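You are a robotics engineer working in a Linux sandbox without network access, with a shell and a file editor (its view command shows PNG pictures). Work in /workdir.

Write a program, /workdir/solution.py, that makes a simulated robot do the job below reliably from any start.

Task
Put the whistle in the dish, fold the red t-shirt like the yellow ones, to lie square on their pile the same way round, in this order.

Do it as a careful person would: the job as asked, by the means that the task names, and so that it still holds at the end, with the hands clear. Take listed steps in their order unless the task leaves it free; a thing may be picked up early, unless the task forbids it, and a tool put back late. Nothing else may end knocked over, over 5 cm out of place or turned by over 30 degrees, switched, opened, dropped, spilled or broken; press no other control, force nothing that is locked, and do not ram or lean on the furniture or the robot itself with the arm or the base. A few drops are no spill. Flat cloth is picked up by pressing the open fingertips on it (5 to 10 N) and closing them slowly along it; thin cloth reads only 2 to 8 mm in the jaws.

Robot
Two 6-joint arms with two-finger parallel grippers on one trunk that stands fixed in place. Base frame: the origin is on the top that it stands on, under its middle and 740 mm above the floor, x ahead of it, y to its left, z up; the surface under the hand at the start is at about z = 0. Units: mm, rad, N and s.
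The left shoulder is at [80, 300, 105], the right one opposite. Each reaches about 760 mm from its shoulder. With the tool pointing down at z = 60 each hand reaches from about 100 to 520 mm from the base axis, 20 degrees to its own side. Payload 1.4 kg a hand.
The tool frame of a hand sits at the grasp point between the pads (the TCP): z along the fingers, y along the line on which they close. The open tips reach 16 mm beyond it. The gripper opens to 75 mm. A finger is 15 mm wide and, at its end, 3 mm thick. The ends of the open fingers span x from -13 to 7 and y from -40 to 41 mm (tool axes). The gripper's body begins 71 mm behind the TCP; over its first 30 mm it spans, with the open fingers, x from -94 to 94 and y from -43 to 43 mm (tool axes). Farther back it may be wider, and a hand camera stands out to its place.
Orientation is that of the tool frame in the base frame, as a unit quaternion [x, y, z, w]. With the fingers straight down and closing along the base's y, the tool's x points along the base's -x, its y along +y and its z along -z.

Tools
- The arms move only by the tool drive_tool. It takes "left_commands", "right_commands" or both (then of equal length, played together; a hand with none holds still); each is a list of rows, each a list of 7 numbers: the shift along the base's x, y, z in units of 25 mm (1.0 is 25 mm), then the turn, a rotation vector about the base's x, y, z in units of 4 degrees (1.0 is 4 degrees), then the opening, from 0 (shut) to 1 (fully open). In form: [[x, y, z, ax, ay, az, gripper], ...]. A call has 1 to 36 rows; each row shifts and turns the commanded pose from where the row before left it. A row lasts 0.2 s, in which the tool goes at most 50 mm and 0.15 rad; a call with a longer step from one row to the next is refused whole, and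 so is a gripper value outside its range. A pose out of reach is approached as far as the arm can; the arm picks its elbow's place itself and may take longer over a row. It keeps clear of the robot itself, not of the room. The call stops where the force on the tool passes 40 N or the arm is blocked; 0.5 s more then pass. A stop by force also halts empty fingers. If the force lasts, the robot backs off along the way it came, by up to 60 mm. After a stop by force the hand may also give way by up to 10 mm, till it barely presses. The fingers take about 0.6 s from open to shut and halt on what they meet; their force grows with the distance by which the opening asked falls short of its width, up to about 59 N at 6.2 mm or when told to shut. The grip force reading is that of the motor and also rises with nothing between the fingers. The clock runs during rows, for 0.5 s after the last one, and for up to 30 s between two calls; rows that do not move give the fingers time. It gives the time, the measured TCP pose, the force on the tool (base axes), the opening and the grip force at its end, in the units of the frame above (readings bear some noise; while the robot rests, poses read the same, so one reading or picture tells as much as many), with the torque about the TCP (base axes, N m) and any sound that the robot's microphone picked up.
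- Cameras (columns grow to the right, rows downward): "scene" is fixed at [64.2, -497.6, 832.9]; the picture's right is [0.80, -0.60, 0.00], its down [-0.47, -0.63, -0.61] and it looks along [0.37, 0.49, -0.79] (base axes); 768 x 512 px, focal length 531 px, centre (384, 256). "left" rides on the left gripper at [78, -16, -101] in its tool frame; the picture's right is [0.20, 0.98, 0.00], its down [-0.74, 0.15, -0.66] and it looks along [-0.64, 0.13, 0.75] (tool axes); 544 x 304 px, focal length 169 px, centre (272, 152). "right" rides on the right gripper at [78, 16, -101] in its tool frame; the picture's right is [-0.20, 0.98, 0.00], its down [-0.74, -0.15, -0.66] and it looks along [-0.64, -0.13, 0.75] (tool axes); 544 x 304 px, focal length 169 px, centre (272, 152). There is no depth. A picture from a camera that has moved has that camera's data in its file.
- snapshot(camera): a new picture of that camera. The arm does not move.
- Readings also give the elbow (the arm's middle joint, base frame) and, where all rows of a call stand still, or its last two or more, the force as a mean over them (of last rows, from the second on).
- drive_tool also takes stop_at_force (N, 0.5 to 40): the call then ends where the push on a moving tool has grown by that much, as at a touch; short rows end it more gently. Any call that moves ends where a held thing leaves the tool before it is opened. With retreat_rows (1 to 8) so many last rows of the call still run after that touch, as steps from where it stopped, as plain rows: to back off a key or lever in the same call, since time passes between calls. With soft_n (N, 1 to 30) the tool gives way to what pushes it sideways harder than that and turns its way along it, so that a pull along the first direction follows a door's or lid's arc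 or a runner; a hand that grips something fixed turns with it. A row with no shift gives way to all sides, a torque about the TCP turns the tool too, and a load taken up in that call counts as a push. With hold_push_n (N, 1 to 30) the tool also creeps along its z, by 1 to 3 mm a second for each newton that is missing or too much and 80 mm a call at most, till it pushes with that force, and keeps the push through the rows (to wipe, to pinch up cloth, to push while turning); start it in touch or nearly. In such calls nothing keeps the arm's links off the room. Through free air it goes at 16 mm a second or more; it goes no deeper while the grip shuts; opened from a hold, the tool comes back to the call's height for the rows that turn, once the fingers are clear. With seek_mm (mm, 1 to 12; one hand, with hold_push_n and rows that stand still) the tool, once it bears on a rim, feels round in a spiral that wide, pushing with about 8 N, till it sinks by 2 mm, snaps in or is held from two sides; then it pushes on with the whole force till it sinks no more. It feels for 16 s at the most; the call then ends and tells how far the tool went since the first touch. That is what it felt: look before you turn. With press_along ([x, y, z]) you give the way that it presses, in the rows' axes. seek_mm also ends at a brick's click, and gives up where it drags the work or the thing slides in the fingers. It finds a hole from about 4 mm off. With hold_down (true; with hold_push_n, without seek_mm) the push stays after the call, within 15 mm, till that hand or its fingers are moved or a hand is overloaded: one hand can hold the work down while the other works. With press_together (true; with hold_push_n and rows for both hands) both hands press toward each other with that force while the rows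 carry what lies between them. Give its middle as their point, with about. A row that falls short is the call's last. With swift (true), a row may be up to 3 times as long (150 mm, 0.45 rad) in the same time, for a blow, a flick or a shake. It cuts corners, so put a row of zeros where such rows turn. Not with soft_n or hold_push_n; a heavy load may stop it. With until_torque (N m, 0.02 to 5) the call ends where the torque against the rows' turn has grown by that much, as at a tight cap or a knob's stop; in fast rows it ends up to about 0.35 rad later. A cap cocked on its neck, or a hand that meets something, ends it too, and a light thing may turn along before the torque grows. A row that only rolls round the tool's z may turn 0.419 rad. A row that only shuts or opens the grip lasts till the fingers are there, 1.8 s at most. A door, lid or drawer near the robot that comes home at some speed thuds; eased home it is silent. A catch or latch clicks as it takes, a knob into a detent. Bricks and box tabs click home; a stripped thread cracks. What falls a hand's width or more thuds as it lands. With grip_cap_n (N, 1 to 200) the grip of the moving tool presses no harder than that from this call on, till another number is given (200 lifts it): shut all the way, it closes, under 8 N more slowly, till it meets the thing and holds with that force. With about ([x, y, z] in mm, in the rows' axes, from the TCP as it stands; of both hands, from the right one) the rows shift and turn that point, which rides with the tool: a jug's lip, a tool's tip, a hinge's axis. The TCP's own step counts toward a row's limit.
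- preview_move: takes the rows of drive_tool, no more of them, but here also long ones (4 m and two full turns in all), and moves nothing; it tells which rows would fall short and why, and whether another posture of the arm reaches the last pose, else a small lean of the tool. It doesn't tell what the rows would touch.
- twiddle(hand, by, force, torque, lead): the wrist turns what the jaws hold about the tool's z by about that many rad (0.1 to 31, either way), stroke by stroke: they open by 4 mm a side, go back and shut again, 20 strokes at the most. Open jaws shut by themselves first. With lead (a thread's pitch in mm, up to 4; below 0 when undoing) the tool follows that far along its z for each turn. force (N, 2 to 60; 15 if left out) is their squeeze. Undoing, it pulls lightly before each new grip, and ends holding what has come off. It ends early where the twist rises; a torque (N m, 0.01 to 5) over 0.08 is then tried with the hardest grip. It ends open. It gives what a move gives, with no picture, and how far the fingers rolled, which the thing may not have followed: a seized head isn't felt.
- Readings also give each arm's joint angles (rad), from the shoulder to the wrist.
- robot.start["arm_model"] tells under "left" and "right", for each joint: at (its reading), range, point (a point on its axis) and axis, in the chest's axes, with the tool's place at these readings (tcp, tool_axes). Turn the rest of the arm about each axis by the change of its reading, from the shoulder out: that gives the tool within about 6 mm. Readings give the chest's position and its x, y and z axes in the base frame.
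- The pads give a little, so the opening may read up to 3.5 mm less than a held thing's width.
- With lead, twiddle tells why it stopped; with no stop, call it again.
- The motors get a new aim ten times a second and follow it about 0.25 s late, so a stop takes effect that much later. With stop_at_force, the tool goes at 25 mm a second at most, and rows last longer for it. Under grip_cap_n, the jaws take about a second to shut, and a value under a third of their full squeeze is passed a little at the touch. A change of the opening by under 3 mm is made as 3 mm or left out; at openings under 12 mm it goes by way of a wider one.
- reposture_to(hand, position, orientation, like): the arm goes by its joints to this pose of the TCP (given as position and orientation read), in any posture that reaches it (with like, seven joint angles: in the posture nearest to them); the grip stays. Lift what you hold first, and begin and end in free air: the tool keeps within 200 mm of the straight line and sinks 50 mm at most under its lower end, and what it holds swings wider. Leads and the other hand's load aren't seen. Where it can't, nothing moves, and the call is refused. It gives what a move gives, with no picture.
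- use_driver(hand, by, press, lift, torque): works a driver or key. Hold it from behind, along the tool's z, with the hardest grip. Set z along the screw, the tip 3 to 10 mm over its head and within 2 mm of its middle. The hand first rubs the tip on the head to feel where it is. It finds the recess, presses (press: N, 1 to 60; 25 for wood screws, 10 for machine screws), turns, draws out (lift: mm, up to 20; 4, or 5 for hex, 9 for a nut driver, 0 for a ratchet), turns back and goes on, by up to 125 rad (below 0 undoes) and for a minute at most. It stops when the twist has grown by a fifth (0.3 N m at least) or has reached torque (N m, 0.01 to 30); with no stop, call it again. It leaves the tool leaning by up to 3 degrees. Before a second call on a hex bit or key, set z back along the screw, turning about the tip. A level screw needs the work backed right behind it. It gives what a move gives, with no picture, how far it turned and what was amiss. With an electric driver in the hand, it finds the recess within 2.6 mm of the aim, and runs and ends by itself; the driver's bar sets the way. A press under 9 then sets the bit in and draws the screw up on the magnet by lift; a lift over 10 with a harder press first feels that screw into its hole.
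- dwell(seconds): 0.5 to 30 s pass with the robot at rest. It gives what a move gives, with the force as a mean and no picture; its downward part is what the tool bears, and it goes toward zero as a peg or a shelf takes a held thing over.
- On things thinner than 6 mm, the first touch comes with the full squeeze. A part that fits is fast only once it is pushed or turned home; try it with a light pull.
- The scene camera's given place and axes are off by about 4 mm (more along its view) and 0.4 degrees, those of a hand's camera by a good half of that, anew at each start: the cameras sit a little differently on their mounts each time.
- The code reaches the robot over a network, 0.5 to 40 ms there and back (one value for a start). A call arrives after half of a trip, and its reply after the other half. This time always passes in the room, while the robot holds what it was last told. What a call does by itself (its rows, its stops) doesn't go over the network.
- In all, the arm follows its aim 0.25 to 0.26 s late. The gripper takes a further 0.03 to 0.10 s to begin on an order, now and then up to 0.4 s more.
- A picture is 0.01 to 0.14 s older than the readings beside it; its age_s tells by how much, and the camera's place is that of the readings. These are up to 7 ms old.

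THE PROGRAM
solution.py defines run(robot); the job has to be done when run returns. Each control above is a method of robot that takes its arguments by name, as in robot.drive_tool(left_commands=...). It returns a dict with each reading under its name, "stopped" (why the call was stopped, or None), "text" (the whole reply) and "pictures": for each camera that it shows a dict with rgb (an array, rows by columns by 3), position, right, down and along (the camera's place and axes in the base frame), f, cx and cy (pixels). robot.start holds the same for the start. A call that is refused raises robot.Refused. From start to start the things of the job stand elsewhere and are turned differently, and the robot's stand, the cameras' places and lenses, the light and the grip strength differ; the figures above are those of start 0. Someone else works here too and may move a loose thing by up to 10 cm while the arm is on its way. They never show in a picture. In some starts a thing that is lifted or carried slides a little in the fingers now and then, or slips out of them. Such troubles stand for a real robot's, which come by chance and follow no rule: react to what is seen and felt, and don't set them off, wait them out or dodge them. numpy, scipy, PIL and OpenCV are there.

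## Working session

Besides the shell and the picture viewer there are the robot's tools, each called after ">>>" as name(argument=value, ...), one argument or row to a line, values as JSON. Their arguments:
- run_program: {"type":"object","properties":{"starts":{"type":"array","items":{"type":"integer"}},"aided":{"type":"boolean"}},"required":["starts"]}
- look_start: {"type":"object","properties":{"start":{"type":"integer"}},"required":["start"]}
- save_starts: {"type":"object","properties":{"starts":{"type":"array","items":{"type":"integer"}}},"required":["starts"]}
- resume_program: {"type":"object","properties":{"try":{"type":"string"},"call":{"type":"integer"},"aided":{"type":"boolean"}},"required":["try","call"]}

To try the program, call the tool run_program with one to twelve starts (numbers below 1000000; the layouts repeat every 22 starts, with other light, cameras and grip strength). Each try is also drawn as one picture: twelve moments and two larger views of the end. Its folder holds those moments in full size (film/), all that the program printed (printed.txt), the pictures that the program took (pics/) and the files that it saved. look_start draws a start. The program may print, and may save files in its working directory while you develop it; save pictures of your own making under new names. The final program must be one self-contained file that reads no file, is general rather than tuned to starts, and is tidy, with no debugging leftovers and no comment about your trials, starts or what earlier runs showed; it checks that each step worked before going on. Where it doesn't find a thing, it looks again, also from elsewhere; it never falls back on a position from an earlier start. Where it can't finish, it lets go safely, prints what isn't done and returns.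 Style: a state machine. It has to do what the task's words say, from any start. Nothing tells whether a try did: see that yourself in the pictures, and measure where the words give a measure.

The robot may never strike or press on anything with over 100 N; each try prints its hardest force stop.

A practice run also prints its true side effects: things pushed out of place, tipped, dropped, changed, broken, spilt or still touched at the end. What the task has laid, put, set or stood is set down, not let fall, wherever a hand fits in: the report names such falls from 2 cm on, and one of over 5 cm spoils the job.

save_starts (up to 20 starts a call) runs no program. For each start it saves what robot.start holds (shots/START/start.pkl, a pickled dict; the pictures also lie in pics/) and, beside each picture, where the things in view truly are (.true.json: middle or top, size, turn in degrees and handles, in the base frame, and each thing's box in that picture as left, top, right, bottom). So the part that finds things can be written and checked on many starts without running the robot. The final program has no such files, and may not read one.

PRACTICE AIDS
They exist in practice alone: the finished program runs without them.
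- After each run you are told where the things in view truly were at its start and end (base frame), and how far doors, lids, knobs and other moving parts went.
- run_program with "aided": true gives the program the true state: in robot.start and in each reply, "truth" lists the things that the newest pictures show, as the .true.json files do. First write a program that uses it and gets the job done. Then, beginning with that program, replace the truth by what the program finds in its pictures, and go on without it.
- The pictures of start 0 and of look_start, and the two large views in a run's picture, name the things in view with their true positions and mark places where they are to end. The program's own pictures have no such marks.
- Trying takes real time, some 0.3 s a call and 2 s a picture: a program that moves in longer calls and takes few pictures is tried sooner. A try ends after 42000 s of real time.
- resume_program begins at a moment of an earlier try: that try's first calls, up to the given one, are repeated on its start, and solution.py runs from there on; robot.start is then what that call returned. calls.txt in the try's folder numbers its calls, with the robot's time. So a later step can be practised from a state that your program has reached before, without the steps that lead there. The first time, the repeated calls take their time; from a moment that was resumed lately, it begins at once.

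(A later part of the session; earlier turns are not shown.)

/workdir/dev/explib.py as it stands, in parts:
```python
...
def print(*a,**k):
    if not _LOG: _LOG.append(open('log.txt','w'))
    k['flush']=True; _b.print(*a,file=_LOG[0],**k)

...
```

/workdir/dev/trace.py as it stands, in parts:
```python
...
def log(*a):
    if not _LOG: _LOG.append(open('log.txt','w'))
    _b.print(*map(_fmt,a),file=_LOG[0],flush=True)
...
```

View /workdir/dev/m0.png

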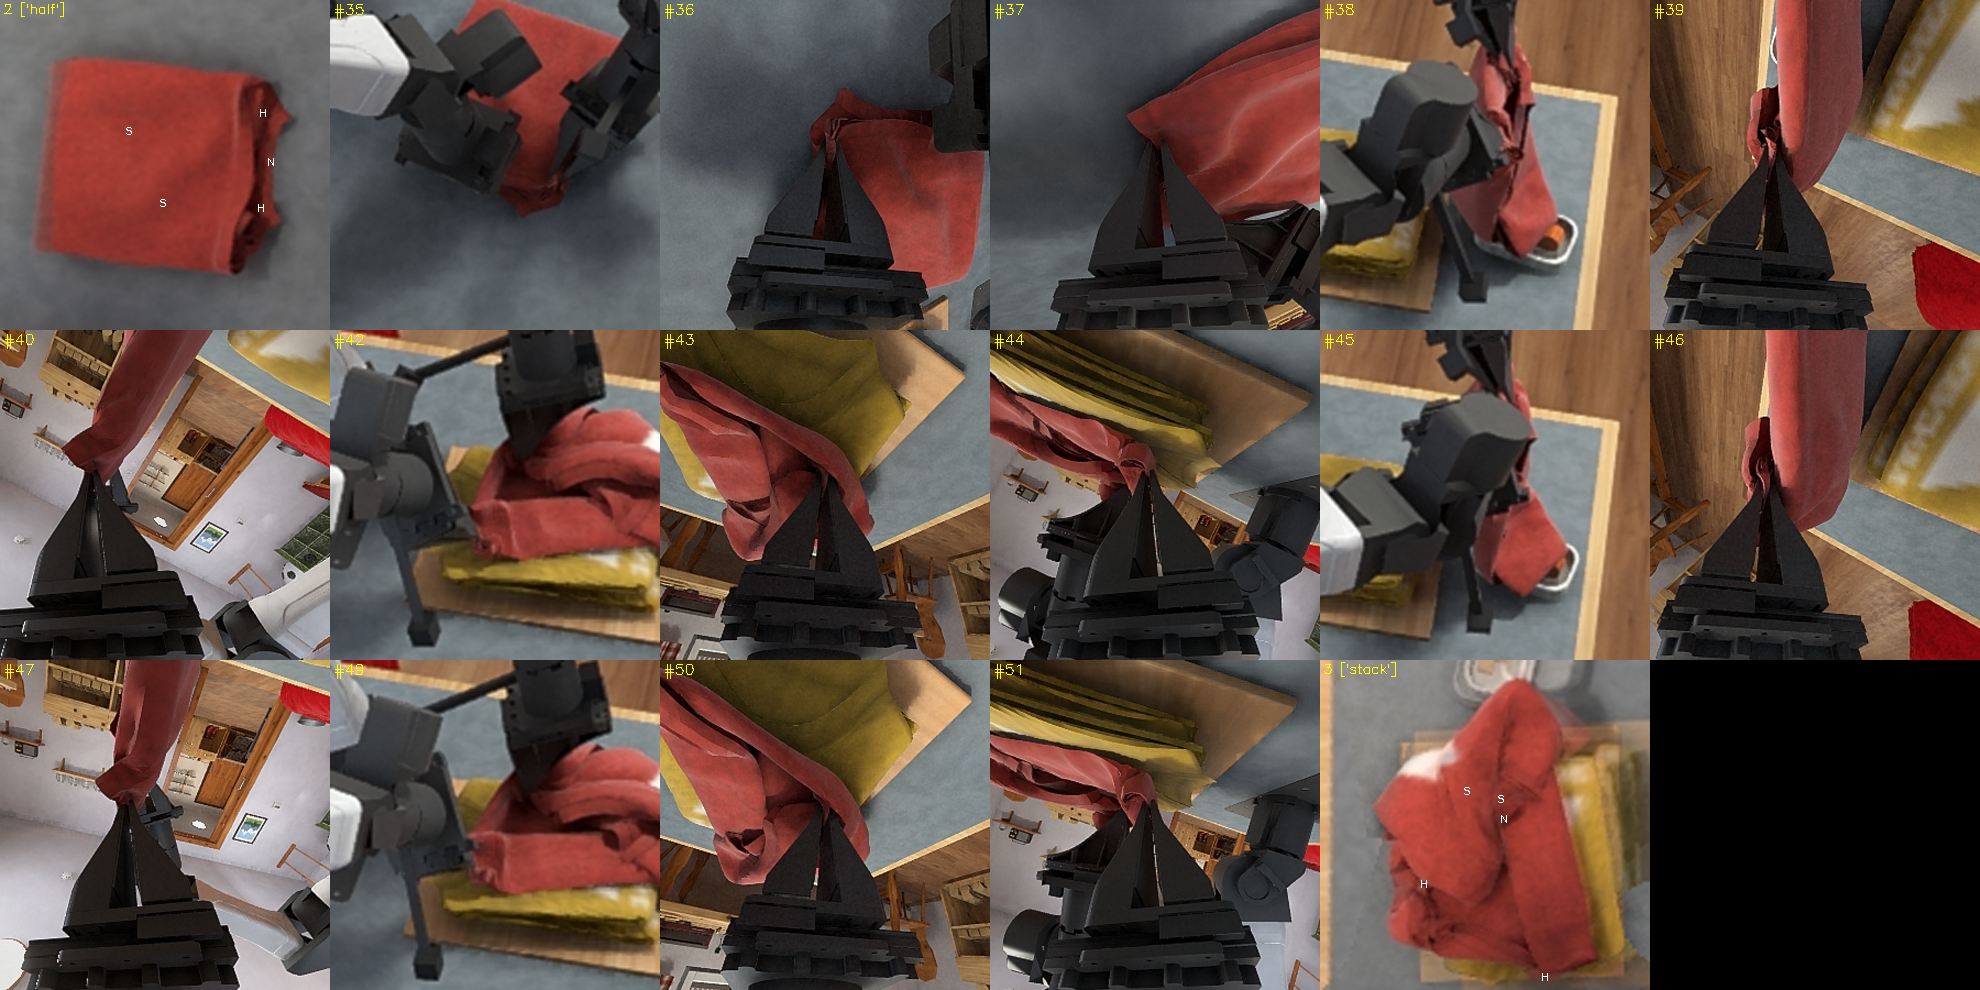

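```bash
cd /workdir && cat > /tmp/t5.py <<'E'
import re,glob,collections
out=collections.defaultdict(list)
for f in sorted(glob.glob('/workdir/runs/04[3-9]*/log.txt')):
    seq={'l':[],'r':[]}; st=''
    for l in open(f):
        if l.startswith('STATE'): st=l.split()[1]
        for h,z,w,g in re.findall(r'\| ([lr]) \[[^\]]*, (-?\d+)\] F\[[^\]]*\] w([\d.]+) g(\d+)',l):
            if float(w)<12: seq[h].append(f'{w}/{g}')
            elif seq[h]: out[st].append(f[14:26]+h+' '+' '.join(seq[h][:6])); seq[h]=[]
for st in ('lay','fold_second_side','fold_in_half','stack'):
    print(st); print(*out[st][-14 if st!='stack' else -12:],sep='\n')
E
python3 /tmp/t5.py
```

```text
lay
043_start152l 3.2/16 3.2/15 3.2/15 3.2/15 3.2/15
043_start152r 2.8/10 2.4/10 2.4/10 2.4/10 2.4/10
043_start152l 2.8/9 2.8/9 2.8/8 2.8/8
043_start152r 3.2/54 3.2/54 2.8/54 2.4/53
043_start153l 3.6/14 3.6/14 3.6/14 3.6/13 3.6/14 3.6/13
043_start153r 3.6/51 3.6/51 3.6/51 3.6/52 3.6/52 3.6/51
043_start153l 2.8/10 2.8/10 2.8/11 2.8/11 2.8/10 2.8/10
043_start153r 3.6/17 3.6/17 3.2/16 3.2/16 3.2/17 3.2/16
043_start153l 2.4/51 2.4/51 2.0/51 2.0/51 2.0/50 2.0/51
043_start153r 2.8/9 2.4/9 2.4/9 2.4/8 2.8/8 2.4/9
043_start153l 3.2/14 3.2/14 3.2/14 3.2/14 3.2/14
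043_start153r 2.8/11 2.4/11 2.4/11 2.4/11 2.4/10
043_start153l 2.4/15 2.4/15 2.4/16 2.4/16
043_start153r 4.4/8 4.0/5 4.0/6 2.8/51
fold_second_side
043_start138l 3.2/10 3.1/10 3.2/10 3.2/11
043_start138r 2.9/11 2.9/10 2.9/10 2.9/10
043_start141l 2.4/10 2.4/10 2.2/9 2.2/10 2.2/10
043_start141r 2.0/6 1.6/53 1.6/53 1.6/53 1.6/53
043_start142l 2.8/6 2.8/6 2.8/6 2.8/6
043_start142r 1.0/59 1.0/59 1.0/60 1.0/59
043_start144l 2.9/10 2.7/10 2.5/9 2.5/8
043_start144r 2.5/18 2.5/17 2.5/18 2.5/17
043_start146l 3.0/12 3.0/13 3.0/11 3.0/12 3.0/12
043_start146r 1.9/8 1.9/8 1.9/8 1.9/8 1.9/8
043_start152l 2.0/54 2.0/54 2.0/54 2.0/54
043_start152r 2.0/54 2.0/54 2.0/54 2.0/54
043_start153l 2.8/6 2.8/6 2.8/5
043_start153r 3.2/9 3.2/9 3.2/9
fold_in_half
043_start153l 3.2/51 3.2/51 3.2/51 2.8/51 2.8/51
043_start153r 2.8/51 2.8/51 2.8/51 2.8/52 2.8/51
044_start153l 2.4/51 2.4/51 2.0/52 2.0/51 2.0/51
044_start153r 4.0/9 3.6/8 3.6/8 3.6/8 3.6/8
045_start153l 3.6/14 3.6/13 3.2/12 3.2/10 3.2/11 3.2/11
045_start153r 4.0/9 3.6/6 3.6/6 3.6/6 3.6/7 3.6/7
046_start153l 3.2/9 3.2/9 3.2/9 3.2/8 3.2/8 3.2/8
046_start153r 4.0/10 3.6/7 3.6/7 3.6/7 3.6/7 3.6/6
047_start153l 2.0/51 2.0/51 2.0/52 2.0/51 2.0/51
047_start153r 3.2/6 3.2/5 3.2/6 3.2/5 3.2/6
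048_start153l 3.2/9 3.2/10 3.2/9 3.2/9 3.2/9
048_start153r 4.8/5 2.4/51 2.4/52 2.4/51 2.4/50
049_start153l 3.2/12 3.2/12 2.8/11 2.8/10 2.8/11
049_start153r 4.8/6 2.4/51 2.4/51 2.4/50 2.4/51
stack
044_start153l 3.2/51 3.2/51 3.2/51 2.8/51 2.8/52 2.8/51
044_start153r 3.2/51 3.2/51 2.8/50 2.8/51 2.8/51 2.8/51
045_start153l 4.4/49 4.0/48 4.0/48 4.0/47 4.0/48 4.0/48
045_start153r 4.0/49 4.0/47 3.6/46 3.6/46 3.6/46 3.6/46
046_start153l 2.8/51 2.8/51 2.8/51 2.8/51 2.8/51 2.4/51
046_start153r 6.4/19 4.8/51 4.8/51 4.8/51 4.8/51 4.4/51
047_start153l 2.0/51 1.6/51 1.6/51 1.6/51 1.6/51 1.6/51
047_start153r 2.0/51 2.0/51 1.6/50 1.6/51 1.6/51 1.6/51
048_start153l 6.0/28 5.2/51 4.8/51 4.8/51 4.8/51 5.2/51
048_start153r 6.8/6 6.8/6 4.8/51 4.8/51 4.8/51 4.4/51
049_start153l 6.8/7 4.0/51 3.6/51 3.6/52 3.6/51 3.6/51
049_start153r 6.4/6 3.6/51 3.2/51 3.2/51 3.2/51 3.2/51
```

```bash
cd /workdir && wc -l src/*.py dev/trace.py && cat src/base.py src/motion.py
```

```text
  140 src/base.py
  600 src/job.py
  162 src/motion.py
  190 src/plan.py
  174 src/shirt.py
   60 src/things.py
  220 src/vision.py
   59 dev/trace.py
 1605 total
import contextlib
from collections import namedtuple

import cv2
import numpy as np
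from scipy import ndimage, optimize
from scipy.spatial.transform import Rotation

HANDS = ("left", "right")
X, Y, UP = np.eye(3)
OPEN_MM, TIP_MM = 75.0, 16.0


def vec(*values):
    return np.array(values, float)


def at_height(point, z):
    return vec(point[0], point[1], z)


def norm(v):
    return np.linalg.norm(v, axis=-1)


def unit(v):
    return np.asarray(v, float) / max(norm(v), 1e-9)


def heading(angle):
    return np.stack([np.cos(angle), np.sin(angle), np.zeros_like(angle, float)], axis=-1)


def bearing(v):
    return np.arctan2(v[..., 1], v[..., 0])


def wrap(angle, period=2 * np.pi):
    return (angle + period / 2) % period - period / 2


def other(hand):
    return "left" if hand == "right" else "right"


def turn(rotvec):
    return Rotation.from_rotvec(rotvec).as_matrix()


def turn_between(r0, r1):
    return Rotation.from_matrix(r1 @ r0.T).as_rotvec()


def tool_frame(azimuth, lean=0.0):
    """Fingers down, leaning toward the azimuth and closing across it."""
    angles = np.stack(np.broadcast_arrays(azimuth, np.pi - lean), axis=-1)
    return Rotation.from_euler("ZY", angles).as_matrix()


def gap(centres, radii, other_centres, other_radii):
    """Least distance between two sets of balls; leading axes are kept."""
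    distances = norm(centres[..., :, None, :] - other_centres[..., None, :, :])
    return (distances - radii[:, None] - other_radii).min(axis=(-1, -2))


class Kinematics:
    """One arm: yaw, three parallel pitch joints, wrist swing and tool roll. Takes stacks of poses."""

    UPPER, FORE, WRIST, BEND = 264.0, 252.2, 74.0, 0.2402
    SHOULDER = (20.0, 105.0)
    TOOL = vec(44.0, 0.0, 166.3)
    # Balls that stand for the arm: on its base (height), on its links (link, along it, outward) and on the hand (tool frame).
    BASE_BALLS = {30: 45, 65: 45}
    LINK_BALLS = {(0, 0, 0): 50, (0, 53, 0): 45, (0, 106, 0): 42, (0, 158, 0): 42, (0, 211, 0): 44, (0, 264, 0): 52,
                  (1, 35, 45): 54, (1, 88, 41): 39, (1, 140, 26): 37, (1, 200, 12): 45, (1, 253, 0): 46,
                  (2, 52, 63): 34, (2, 80, 69): 33, (2, 71, 0): 40}
    HAND_BALLS = {(-44, 0, -128): 33, (-54, 5, -92): 38, (-76, 22, -70): 23, (-76, -22, -70): 23, (-18, 22, -70): 23,
                  (-18, -22, -70): 23, (84, 18, -107): 20, (45, 11, -115): 14, (12, 6, -122): 14,
                  (-25, 0, -38): 28, (-3, 0, 0): 15}
    RADII = vec(*BASE_BALLS.values(), *LINK_BALLS.values(), *HAND_BALLS.values())

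    def __init__(self, hand, model):
        self.sign = -1.0 if hand == "left" else 1.0
        self.base = at_height(model["point"][0], 0.0)
        limits = np.delete(np.array(model["range"]), 2, axis=0)
        limits[0] = np.sort(self.sign * limits[0])
        limits[2, 0] = self.BEND + 0.4
        limits[4] -= np.pi / 2
        self.low, self.high = limits.T

    def from_readings(self, angles):
        q = np.delete(np.array(angles, float), 2)
        q[4] -= np.pi / 2
        q[[0, 4, 5]] *= self.sign
        return q

    def links(self, q):
        """Shoulder, elbow, wrist, swing joint and TCP, and the tool's axes."""
        yaw, lift, elbow, wrist, swing, roll = np.moveaxis(q, -1, 0)
        out = heading(yaw)
        points = [self.base + self.SHOULDER[0] * out + self.SHOULDER[1] * UP]
        pitches = (lift, lift + elbow - self.BEND, lift + elbow + wrist)
        for length, pitch in zip((self.UPPER, self.FORE, self.WRIST), pitches):
            points.append(points[-1] + length * (np.sin(pitch)[..., None] * out + np.cos(pitch)[..., None] * UP))
        axes = (turn(yaw[..., None] * UP)
                @ Rotation.from_euler("YXZ", np.stack([pitches[2], swing, roll], axis=-1)).as_matrix())
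        return points + [points[-1] + axes @ self.TOOL], axes

    def forward(self, q):
        points, axes = self.links(q)
        return points[-1], axes

    def inverse(self, position, axes):
        """Joint angles for a pose, and their least margin to the limits (< 0: out of reach)."""
        swing = position - axes @ self.TOOL - self.base
        yaw = bearing(swing)
        out = np.einsum("...i,...ij->...j", heading(yaw), axes)
        side = np.einsum("...i,...ij->...j", heading(yaw + np.pi / 2), axes)
        pitch = wrap(np.arctan2(out[..., 2], axes[..., 2, 2]) - 0.75 * np.pi) + 0.75 * np.pi
        r = norm(swing[..., :2]) - self.SHOULDER[0] - self.WRIST * np.sin(pitch)
        z = swing[..., 2] - self.SHOULDER[1] - self.WRIST * np.cos(pitch)
        cosine = (r * r + z * z - self.UPPER ** 2 - self.FORE ** 2) / (2 * self.UPPER * self.FORE)
        elbow = np.arccos(np.clip(cosine, -1, 1))
        lift = np.arctan2(r, z) - np.arctan2(self.FORE * np.sin(elbow), self.UPPER + self.FORE * np.cos(elbow))
        q = np.stack([yaw, lift, elbow + self.BEND, pitch - lift - elbow - self.BEND,
                      -np.arcsin(np.clip(side[..., 2], -1, 1)), np.arctan2(side[..., 0], side[..., 1])], axis=-1)
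        margin = np.minimum(q - self.low, self.high - q).min(axis=-1) - np.maximum(cosine - 1, 0)
        return q, np.minimum(margin, norm(swing[..., :2]) / 300)

    def azimuth(self, position):
        return bearing(position - self.base)

    def balls(self, q):
        """Centres of balls of RADII that stand for the arm, from its base to the fingertips."""
        points, axes = self.links(q)
        ways = [(b - a) / norm(b - a)[..., None] for a, b in zip(points, points[1:4])]
        backs = [np.cross(way, heading(q[..., 0] + np.pi / 2)) for way in ways]
        return np.stack([0 * points[0] + self.base + z * UP for z in self.BASE_BALLS]
                        + [points[k] + along * ways[k] + out * backs[k] for k, along, out in self.LINK_BALLS]
                        + [points[-1] + axes @ vec(x, self.sign * y, z) for x, y, z in self.HAND_BALLS], axis=-2)


# Joint angles from which the hand cameras overlook the table: the first pair suits the shirt, the second the pile and the dish.
LOOKOUTS = ({"left": vec(0.19, 0.05, 0.91, 1.38, 0.93, -1.7), "right": vec(-1.25, -0.16, 1.25, 1.38, -0.39, 1.66)},
            {"left": vec(0.45, 0.08, 1.05, 1.32, 0.63, -1.65), "right": vec(-0.13, -0.16, 1.49, 1.32, -0.68, 1.43)},
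            {"left": vec(-0.3, -0.2, 1.1, 1.38, 0.5, -1.5), "right": vec(-1.6, -0.3, 1.3, 1.38, -0.2, 1.6)},
            {"left": vec(-0.04, -0.18, 1.1, 1.33, -0.15, 1.65), "right": vec(-0.26, -0.23, 1.18, 1.31, 0.09, 1.72)})


class Arms:
    """Plays paths of tool poses on both arms and keeps the newest readings."""

    LINE, QUICK = (48.0, 0.14), (100.0, 0.3)

    def __init__(self, robot):
        self.robot = robot
        self.readings = robot.start
        self.plan = Planner(robot.start["arm_model"])
        self.kin = self.plan.kin
        self.grip = {h: min(self.width(h) / OPEN_MM, 1.0) for h in HANDS}
        self.aim = {h: self.pose(h) for h in HANDS}

    def read(self, hand, name):
        return np.array(self.readings[f"{hand}_{name}"], float)

    def width(self, hand):
        return float(self.read(hand, "gripper_width"))

    def pose(self, hand):
        axes = Rotation.from_quat(self.read(hand, "orientation")).as_matrix()
        return Pose(self.read(hand, "position"), axes, self.grip[hand])

    def joints(self, hand):
        return self.kin[hand].from_readings(self.read(hand, "joint angles"))

    def path(self, goals, start=None, pace=LINE, by_joints=False):
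        """Rows of poses that take the hands to their goals together."""
        start = start or self.aim

        def poses(hand, count):
            a, b, kin = start[hand], goals[hand], self.kin[hand]
            shares = np.arange(count + 1) / count
            if by_joints:
                qa, qb = kin.inverse(*a[:2])[0], kin.inverse(*b[:2])[0]
                return [Pose(*kin.forward(qa + (qb - qa) * s), b.grip) for s in shares]
            swing = turn_between(a.axes, b.axes)
            return [Pose(a.position + (b.position - a.position) * s, turn(swing * s) @ a.axes, b.grip)
                    for s in shares]

        count = 1
        while True:
            tracks = {h: poses(h, count) for h in goals}
            excess = max(max(norm(b.position - a.position) / pace[0],
                             norm(turn_between(a.axes, b.axes)) / pace[1])
                         for track in tracks.values() for a, b in zip(track, track[1:]))
            if excess <= 1:
                return [{h: tracks[h][k] for h in goals} for k in range(1, count + 1)]
            count = max(count + 1, int(count * excess))

    def through(self, stops, start=None, **how):
        """One path through several sets of goals."""
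        rows = []
        for goals in stops:
            rows += self.path(goals, rows[-1] if rows else start, **how)
        return rows

    def commands(self, rows, start):
        result = {}
        for hand in rows[0]:
            track = [start[hand]] + [row[hand] for row in rows]
            result[f"{hand}_commands"] = [
                [*map(float, (b.position - a.position) / 25),
                 *map(float, np.degrees(turn_between(a.axes, b.axes)) / 4), float(b.grip)]
                for a, b in zip(track, track[1:])]
        return result

    def settle(self, hands, sunk=0.0):
        """Take the measured poses as the ones aimed at, or as lying so far over them."""
        self.aim.update(self.shifted(hands, -sunk * UP))

    def play(self, rows, slack=45.0, **options):
        for first in range(0, len(rows), 36):
            part = rows[first:first + 36]
            commands = self.commands(part, self.aim)
            steps = np.abs(np.concatenate(list(commands.values())))
            long = norm(steps[:, :3]).max() > 1.98 or norm(steps[:, 3:6]).max() > 2.1
            self.readings = self.robot.drive_tool(**commands, **options, **({"swift": True} if long else {}))
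            self.aim.update(part[-1])
            self.grip.update({h: p.grip for h, p in part[-1].items()})
            short = any(norm(self.pose(h).position - p.position) > slack for h, p in part[-1].items())
            if self.readings["stopped"] or short:
                self.settle(part[-1])
                raise Stuck(self.readings["stopped"] or "a hand fell short of its goal")

    def move(self, *stops, **how):
        self.play(self.through(stops, **how))

    def arrive(self, goals):
        """Make up for what the soft joints have left the hands short of their goals."""
        for _ in range(2):
            misses = {h: goal.tip - self.pose(h).tip for h, goal in goals.items()}
            if max(map(norm, misses.values())) > 4:
                self.move({h: self.aim[h]._replace(position=self.aim[h].position + np.clip(0.9 * miss, -14, 14))
                           for h, miss in misses.items()}, pace=(8, 0.14))

    def shifted(self, hands, shift, grip=None):
        poses = {h: self.pose(h) for h in hands}
        return {h: Pose(p.position + shift, p.axes, p.grip if grip is None else grip) for h, p in poses.items()}

    def parked(self, hand):
        return Pose(*self.kin[hand].forward(LOOKOUTS[0][hand]), self.grip[hand])

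    def travel(self, *stops):
        """Through free air by the joints: both arms together or, where that is safer, one after the other."""
        alone = {h: [{h: stop[h]} for stop in stops] for h in stops[0]}
        routes, costed = [[stops]], []
        for h in alone if len(alone) == 2 else ():
            routes += [[alone[h], alone[other(h)]], [[{h: self.parked(h)}], alone[other(h)], alone[h]]]
        for route in routes:
            legs, rows = [], [self.aim]
            for leg in route:
                legs.append(self.through(leg, rows[-1], pace=self.QUICK, by_joints=True))
                rows += [{**rows[-1], **row} for row in legs[-1]]
            costed.append((self.plan.risk(rows) + 0.4 * len(route), legs))
        for leg in min(costed, key=lambda entry: entry[0])[1]:
            self.play(leg)
        self.settle(alone)

    def hover(self, poses, height, descent=90):
        """Bring the hands to so far over these poses, from above."""
        self.travel(*self.plan.track(poses, [{h: p._replace(position=p.position + z * UP) for h, p in poses.items()}
                                             for z in sorted({height, height + descent})])[::-1])

    def take(self, grasps, push=6):
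        """Set the fingertips down and close them along the table."""
        down = {h: g.pose for h, g in grasps.items()}
        rows = self.path({h: p._replace(position=p.position + 22 * UP) for h, p in down.items()}, pace=(25, 0.14))
        self.play(rows + self.path(down, rows[-1], pace=(8.1, 0.14)), slack=50)
        self.play([{h: Pose(down[h].position + shut * (g.follow + g.pose.axes[:, 0]), down[h].axes, g.pose.grip * (1 - shut))
                    for h, g in grasps.items()} for shut in [0] * 7 + [0.25, 0.5, 0.75, 1, 1]],
                  slack=70, hold_push_n=push, press_along=[0, 0, -1], grip_cap_n=200)
        self.settle(grasps, 12.0)
        self.check_hold(grasps)

    def check_hold(self, hands):
        if min(self.width(h) for h in hands) < 0.75:
            raise Stuck("a hand is empty")

    def release(self, hands, grip=0.3, brushes=()):
        """Open a little, draw the fingers out along their length or brush the cloth's edge flat with them, and rise."""
        start = {h: self.aim[h]._replace(grip=grip) for h in hands}
        rows = [{h: p._replace(position=p.position - 0.6 * k * p.axes[:, 2]) for h, p in start.items()} for k in (1, 2, 3, 4)]
        away = {h: 38 * brushes[h] + 9 * UP if h in brushes else -30 * p.axes[:, 2] for h, p in start.items()}
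        stops = self.plan.track(start, [{h: p._replace(position=p.position + away[h] + up * UP + self.outward(h, p) * share)
                                         for h, p in start.items()} for up, share in ((0, 0.4), (55, 1))])
        self.play(rows + self.through(stops, rows[-1], pace=(30, 0.2), by_joints=True), slack=80)
        self.settle(hands)

    def outward(self, hand, pose):
        """The shift that takes a hand out of the cramped ring round its arm's base."""
        reach = (pose.position - self.kin[hand].base) * vec(1, 1, 0)
        return unit(reach) * max(160 - norm(reach), 0)
```

```bash
cd /workdir && cat src/plan.py
```

```text
class Stuck(Exception):
    """A step could not be planned or did not work."""


class Pose(namedtuple("Pose", "position axes grip")):
    @classmethod
    def from_tip(cls, tip, axes, grip):
        return cls(tip - TIP_MM * axes[..., 2], axes, grip)

    @property
    def tip(self):
        return self.position + TIP_MM * self.axes[..., 2]


Shortlist = namedtuple("Shortlist", "index costs joints balls")
Grasp = namedtuple("Grasp", "pose follow azimuth bearing")


def flip_roll(run_bearing, direction):
    """How far a hand has to roll to follow an edge that it has taken when that is turned over in this direction."""
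    return 2 * wrap(bearing(direction) - run_bearing)


class Block(namedtuple("Block", "centre yaw half top")):
    """An upright box on the table; half holds half of its length, which runs along yaw, and of its width."""

    def local(self, points):
        return (points - self.centre) @ turn(self.yaw * UP)

    def holds(self, points, margin=0.0):
        return (np.abs(self.local(points)[..., :2]) < self.half + margin).all(axis=-1)

    def corners(self):
        return self.centre + np.array([(1, 1, 0), (-1, 1, 0), (-1, -1, 0), (1, -1, 0)]) * vec(*self.half, 0) @ turn(-self.yaw * UP)


class Spot(namedtuple("Spot", "point bearing play run tilts")):
    """Where to take cloth. One fingertip runs along the table to the point, in the direction of the
    bearing (give or take play), while the other one stands on the cloth. The tool takes one of the tilts,
    the first if it can, so that the running finger stays down however thick the cloth is."""

    @classmethod
    def pinch(cls, point, bearing=0.0, play=np.pi):
        return cls(point, bearing, play, 17.0, (0.0,))

    @classmethod
    def edge(cls, point, bearing, play=0.5, tilt=0.0):
        return cls(point, bearing, play, 39.0, (tilt, tilt / 2, 0.0) if tilt else (0.0,))


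class Planner:
    """Picks tool orientations that are in reach and keep the arms clear of the room and of each other."""

    RADII = Kinematics.RADII
    TILTS = np.concatenate([np.zeros((1, 3))] + [
        np.radians(size) * heading(np.linspace(0, 2 * np.pi, min(3 + size // 2, 24), endpoint=False))
        for size in range(7, 100, 7)])
    TURNS = (turn(TILTS)[:, None] @ turn(np.outer((0, -0.4, 0.4), UP))).reshape(-1, 3, 3)
    TURN_COSTS = (norm(TILTS)[:, None] ** 2 + vec(0, 0.12, 0.12)).ravel()
    LEAST_RADIUS = ((120, 200, 280, 480), (92, 117, 141, 200))
    TRUNK = [Block(vec(0, 0, 0), 0.0, vec(25, 25), 900.0), Block(vec(0, 0, 0), 0.0, vec(45, 45), 130.0)]

    def __init__(self, model):
        self.kin = {h: Kinematics(h, model[h]) for h in HANDS}
        self.blocks = []
        self.errors = dict.fromkeys(HANDS, 0)

    def balls(self, hand, joints):
        return self.kin[hand].balls(joints) + self.errors[hand]

    def clearance(self, balls):
        """Least distance of an arm, fingers aside, from the table, the blocks and its own base."""
        centres, radii = balls[..., 3:-2, :], self.RADII[3:-2]
        distances = [centres[..., 2]]
        for block in self.TRUNK + self.blocks:
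            distances.append(norm(np.maximum(np.abs(block.local(centres)) - vec(*block.half, block.top), 0)))
        return np.minimum((np.min(distances, axis=0) - radii).min(axis=-1),
                          gap(balls[..., 13:, :], self.RADII[13:], balls[..., :6, :], self.RADII[:6]))

    def crowding(self, balls, other_balls):
        """A cost for the two arms coming close."""
        distance = gap(balls[..., 2:, :], self.RADII[2:], other_balls[..., 2:, :], self.RADII[2:])
        return np.maximum(35 - distance, 0) / 11

    def risk(self, rows):
        """The worst cost for closeness along rows of poses of both hands; over 3 means a touch."""
        balls = [self.balls(h, kin.inverse(*(np.array([row[h][k] for row in rows]) for k in (0, 1)))[0])
                 for h, kin in self.kin.items()]
        return max(self.crowding(*balls).max(), *((12 - self.clearance(b).min()) / 8 for b in balls), 0)

    def shortlist(self, hand, positions, axes, costs, count=180):
        """The cheapest of the candidate poses that suit one arm alone."""
        kin = self.kin[hand]
        joints, margin = kin.inverse(positions, axes)
        index = np.flatnonzero(margin > 0.05)
        if len(index) == 0:
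            raise Stuck("a place is out of reach")
        index = index[np.argsort(costs[index])][:3 * count]
        balls = self.balls(hand, joints[index])
        costs = costs[index] + np.maximum(18 - self.clearance(balls), 0) / 10
        order = np.argsort(costs)[:count]
        return Shortlist(index[order], costs[order], joints[index[order]], balls[order])

    def pair(self, lists):
        """The cheapest entry of each hand's shortlist such that the arms stay apart, and the cost."""
        if len(lists) == 1:
            return {h: found.index[0] for h, found in lists.items()}, min(f.costs[0] for f in lists.values())
        left, right = lists["left"], lists["right"]
        best = (np.inf, 0, 0)
        for i, cost in enumerate(left.costs):
            if cost + right.costs[0] >= best[0]:
                break
            costs = cost + right.costs + self.crowding(right.balls, left.balls[i])
            best = min(best, (costs.min(), i, costs.argmin()))
        return {"left": left.index[best[1]], "right": right.index[best[2]]}, best[0]

    def grasps(self, spots, goals, swing=0.0, over=None):
        """How each hand takes its spot, and the cost. On the hands' way to their goals the cloth is to
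        swing round the vertical by so much and, if over gives a direction, to be turned over."""
        lists, found = {}, {}
        for hand, spot in spots.items():
            kin = self.kin[hand]
            tilt, lean, off, flip = (a.ravel() for a in np.meshgrid(
                spot.tilts, np.radians(np.arange(-32, 49, 8)), np.linspace(-1, 1, 7) * min(spot.play, 1.35),
                (-np.pi / 2, np.pi / 2)))
            own = kin.azimuth(spot.point)
            ahead, azimuth = heading(spot.bearing + off), own + wrap(spot.bearing + off + flip - own)
            last = azimuth + swing + (0 if over is None else flip_roll(spot.bearing + off, over))
            axes = turn(np.cross(ahead, UP) * tilt[:, None]) @ tool_frame(azimuth, lean)
            grip = max(0.45, (spot.run + 2) / OPEN_MM)
            to_lead = axes[:, :, 1] * np.sign(flip)[:, None] * (grip * OPEN_MM / 2 + 1)
            positions = spot.point + 4 * UP - spot.run * ahead - TIP_MM * axes[:, :, 2] - to_lead
            costs = (1.8 * (spot.tilts[0] - tilt) + 2 * lean ** 2 + 0.2 * np.abs(off) / spot.play
                     + 0.05 * (azimuth - own) ** 2 + np.clip(np.abs(last - kin.azimuth(goals[hand])) - 1.7, 0, 1.5)
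                     + 9.0 * (kin.inverse(positions, axes)[1] < 0.05) + (kin.inverse(positions + 45 * UP, axes)[1] < 0.03))
            follow = (spot.run * ahead + to_lead) * vec(1, 1, 0)
            lists[hand] = self.shortlist(hand, positions + follow, axes, costs)
            found[hand] = (positions, axes, grip, follow, azimuth, spot.bearing + off)
        picks, cost = self.pair(lists)
        result = {}
        for hand, k in picks.items():
            positions, axes, grip, *rest = found[hand]
            result[hand] = Grasp(Pose(positions[k], axes[k], grip), *(values[k] for values in rest))
        return result, cost

    def astride(self, hand, point, yaw, like=None):
        """Tool axes that close across the yaw at a point: as upright as can be, or leaning like the given ones."""
        flip, lean, tilt = (a.ravel() for a in np.meshgrid((0, np.pi), np.radians(np.arange(-40, 41, 4)),
                                                           np.radians(np.arange(-28, 29, 4))))
        axes = turn(heading(yaw) * tilt[:, None]) @ tool_frame(yaw + flip, lean)
        costs = norm((axes[:, 2] - (-UP if like is None else like[2])) * vec(1, 3, 0))
        costs += 2.0 * (self.kin[hand].inverse(point + 40 * UP, axes)[1] < 0.05)
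        return axes[self.shortlist(hand, point, axes, costs).index[0]]

    def within_reach(self, hand, tip):
        """A place for the fingertips, shifted along x as far as the arm needs."""
        x, y, z = tip - self.kin[hand].base
        near, far = np.interp(z, *self.LEAST_RADIUS) ** 2 - y * y, 710 ** 2 - y * y - (z - 105) ** 2
        return tip + X * (np.clip(x, np.sqrt(max(near, 0)), np.sqrt(max(far, 100 ** 2))) - x)

    def easy(self, hand, position, azimuth, tip=0):
        """Fingers down and tipped by a rotation vector, leaning outward the more the higher they are."""
        own = self.kin[hand].azimuth(position)
        lean = np.interp(position[2], (140, 470), (0, 1.25)) * heading(own - np.pi / 2)
        room = norm((position - self.kin[hand].base)[:2]) - np.interp(position[2], *self.LEAST_RADIUS)
        roll = np.interp(room, (0, 30), (0.95, 1.9))
        return turn(lean + tip) @ tool_frame(own + np.clip(azimuth - own, -roll, roll))

    def track(self, start, stops):
        """Poses with the fingertips at the stops and near their axes, with small steps of the joints between."""
        def turned(pose, turns):
            return Pose.from_tip(pose.tip, turns @ pose.axes, pose.grip)

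        chosen = {}
        lists = {h: [self.shortlist(h, *turned(stop[h], self.TURNS)[:2], self.TURN_COSTS) for stop in stops] for h in start}
        for hand in list(start) * len(start):
            joints, totals, links = self.kin[hand].inverse(*start[hand][:2])[0][None], np.zeros(1), []
            for k, found in enumerate(lists[hand]):
                strides = ((found.joints[:, None] - joints) ** 2).sum(axis=-1)
                steps = totals + 1.5 * strides + 4 * np.minimum(strides, 1) ** 2
                totals, joints = steps.min(axis=1) + found.costs, found.joints
                if other(hand) in chosen:
                    totals += self.crowding(found.balls, lists[other(hand)][k].balls[chosen[other(hand)][k]])
                links.append(steps.argmin(axis=1))
            chosen[hand] = [totals.argmin()]
            for link in links[:0:-1]:
                chosen[hand].insert(0, link[chosen[hand][0]])
        return [{h: turned(stop[h], self.TURNS[lists[h][k].index[chosen[h][k]]]) for h in start} for k, stop in enumerate(stops)]
```

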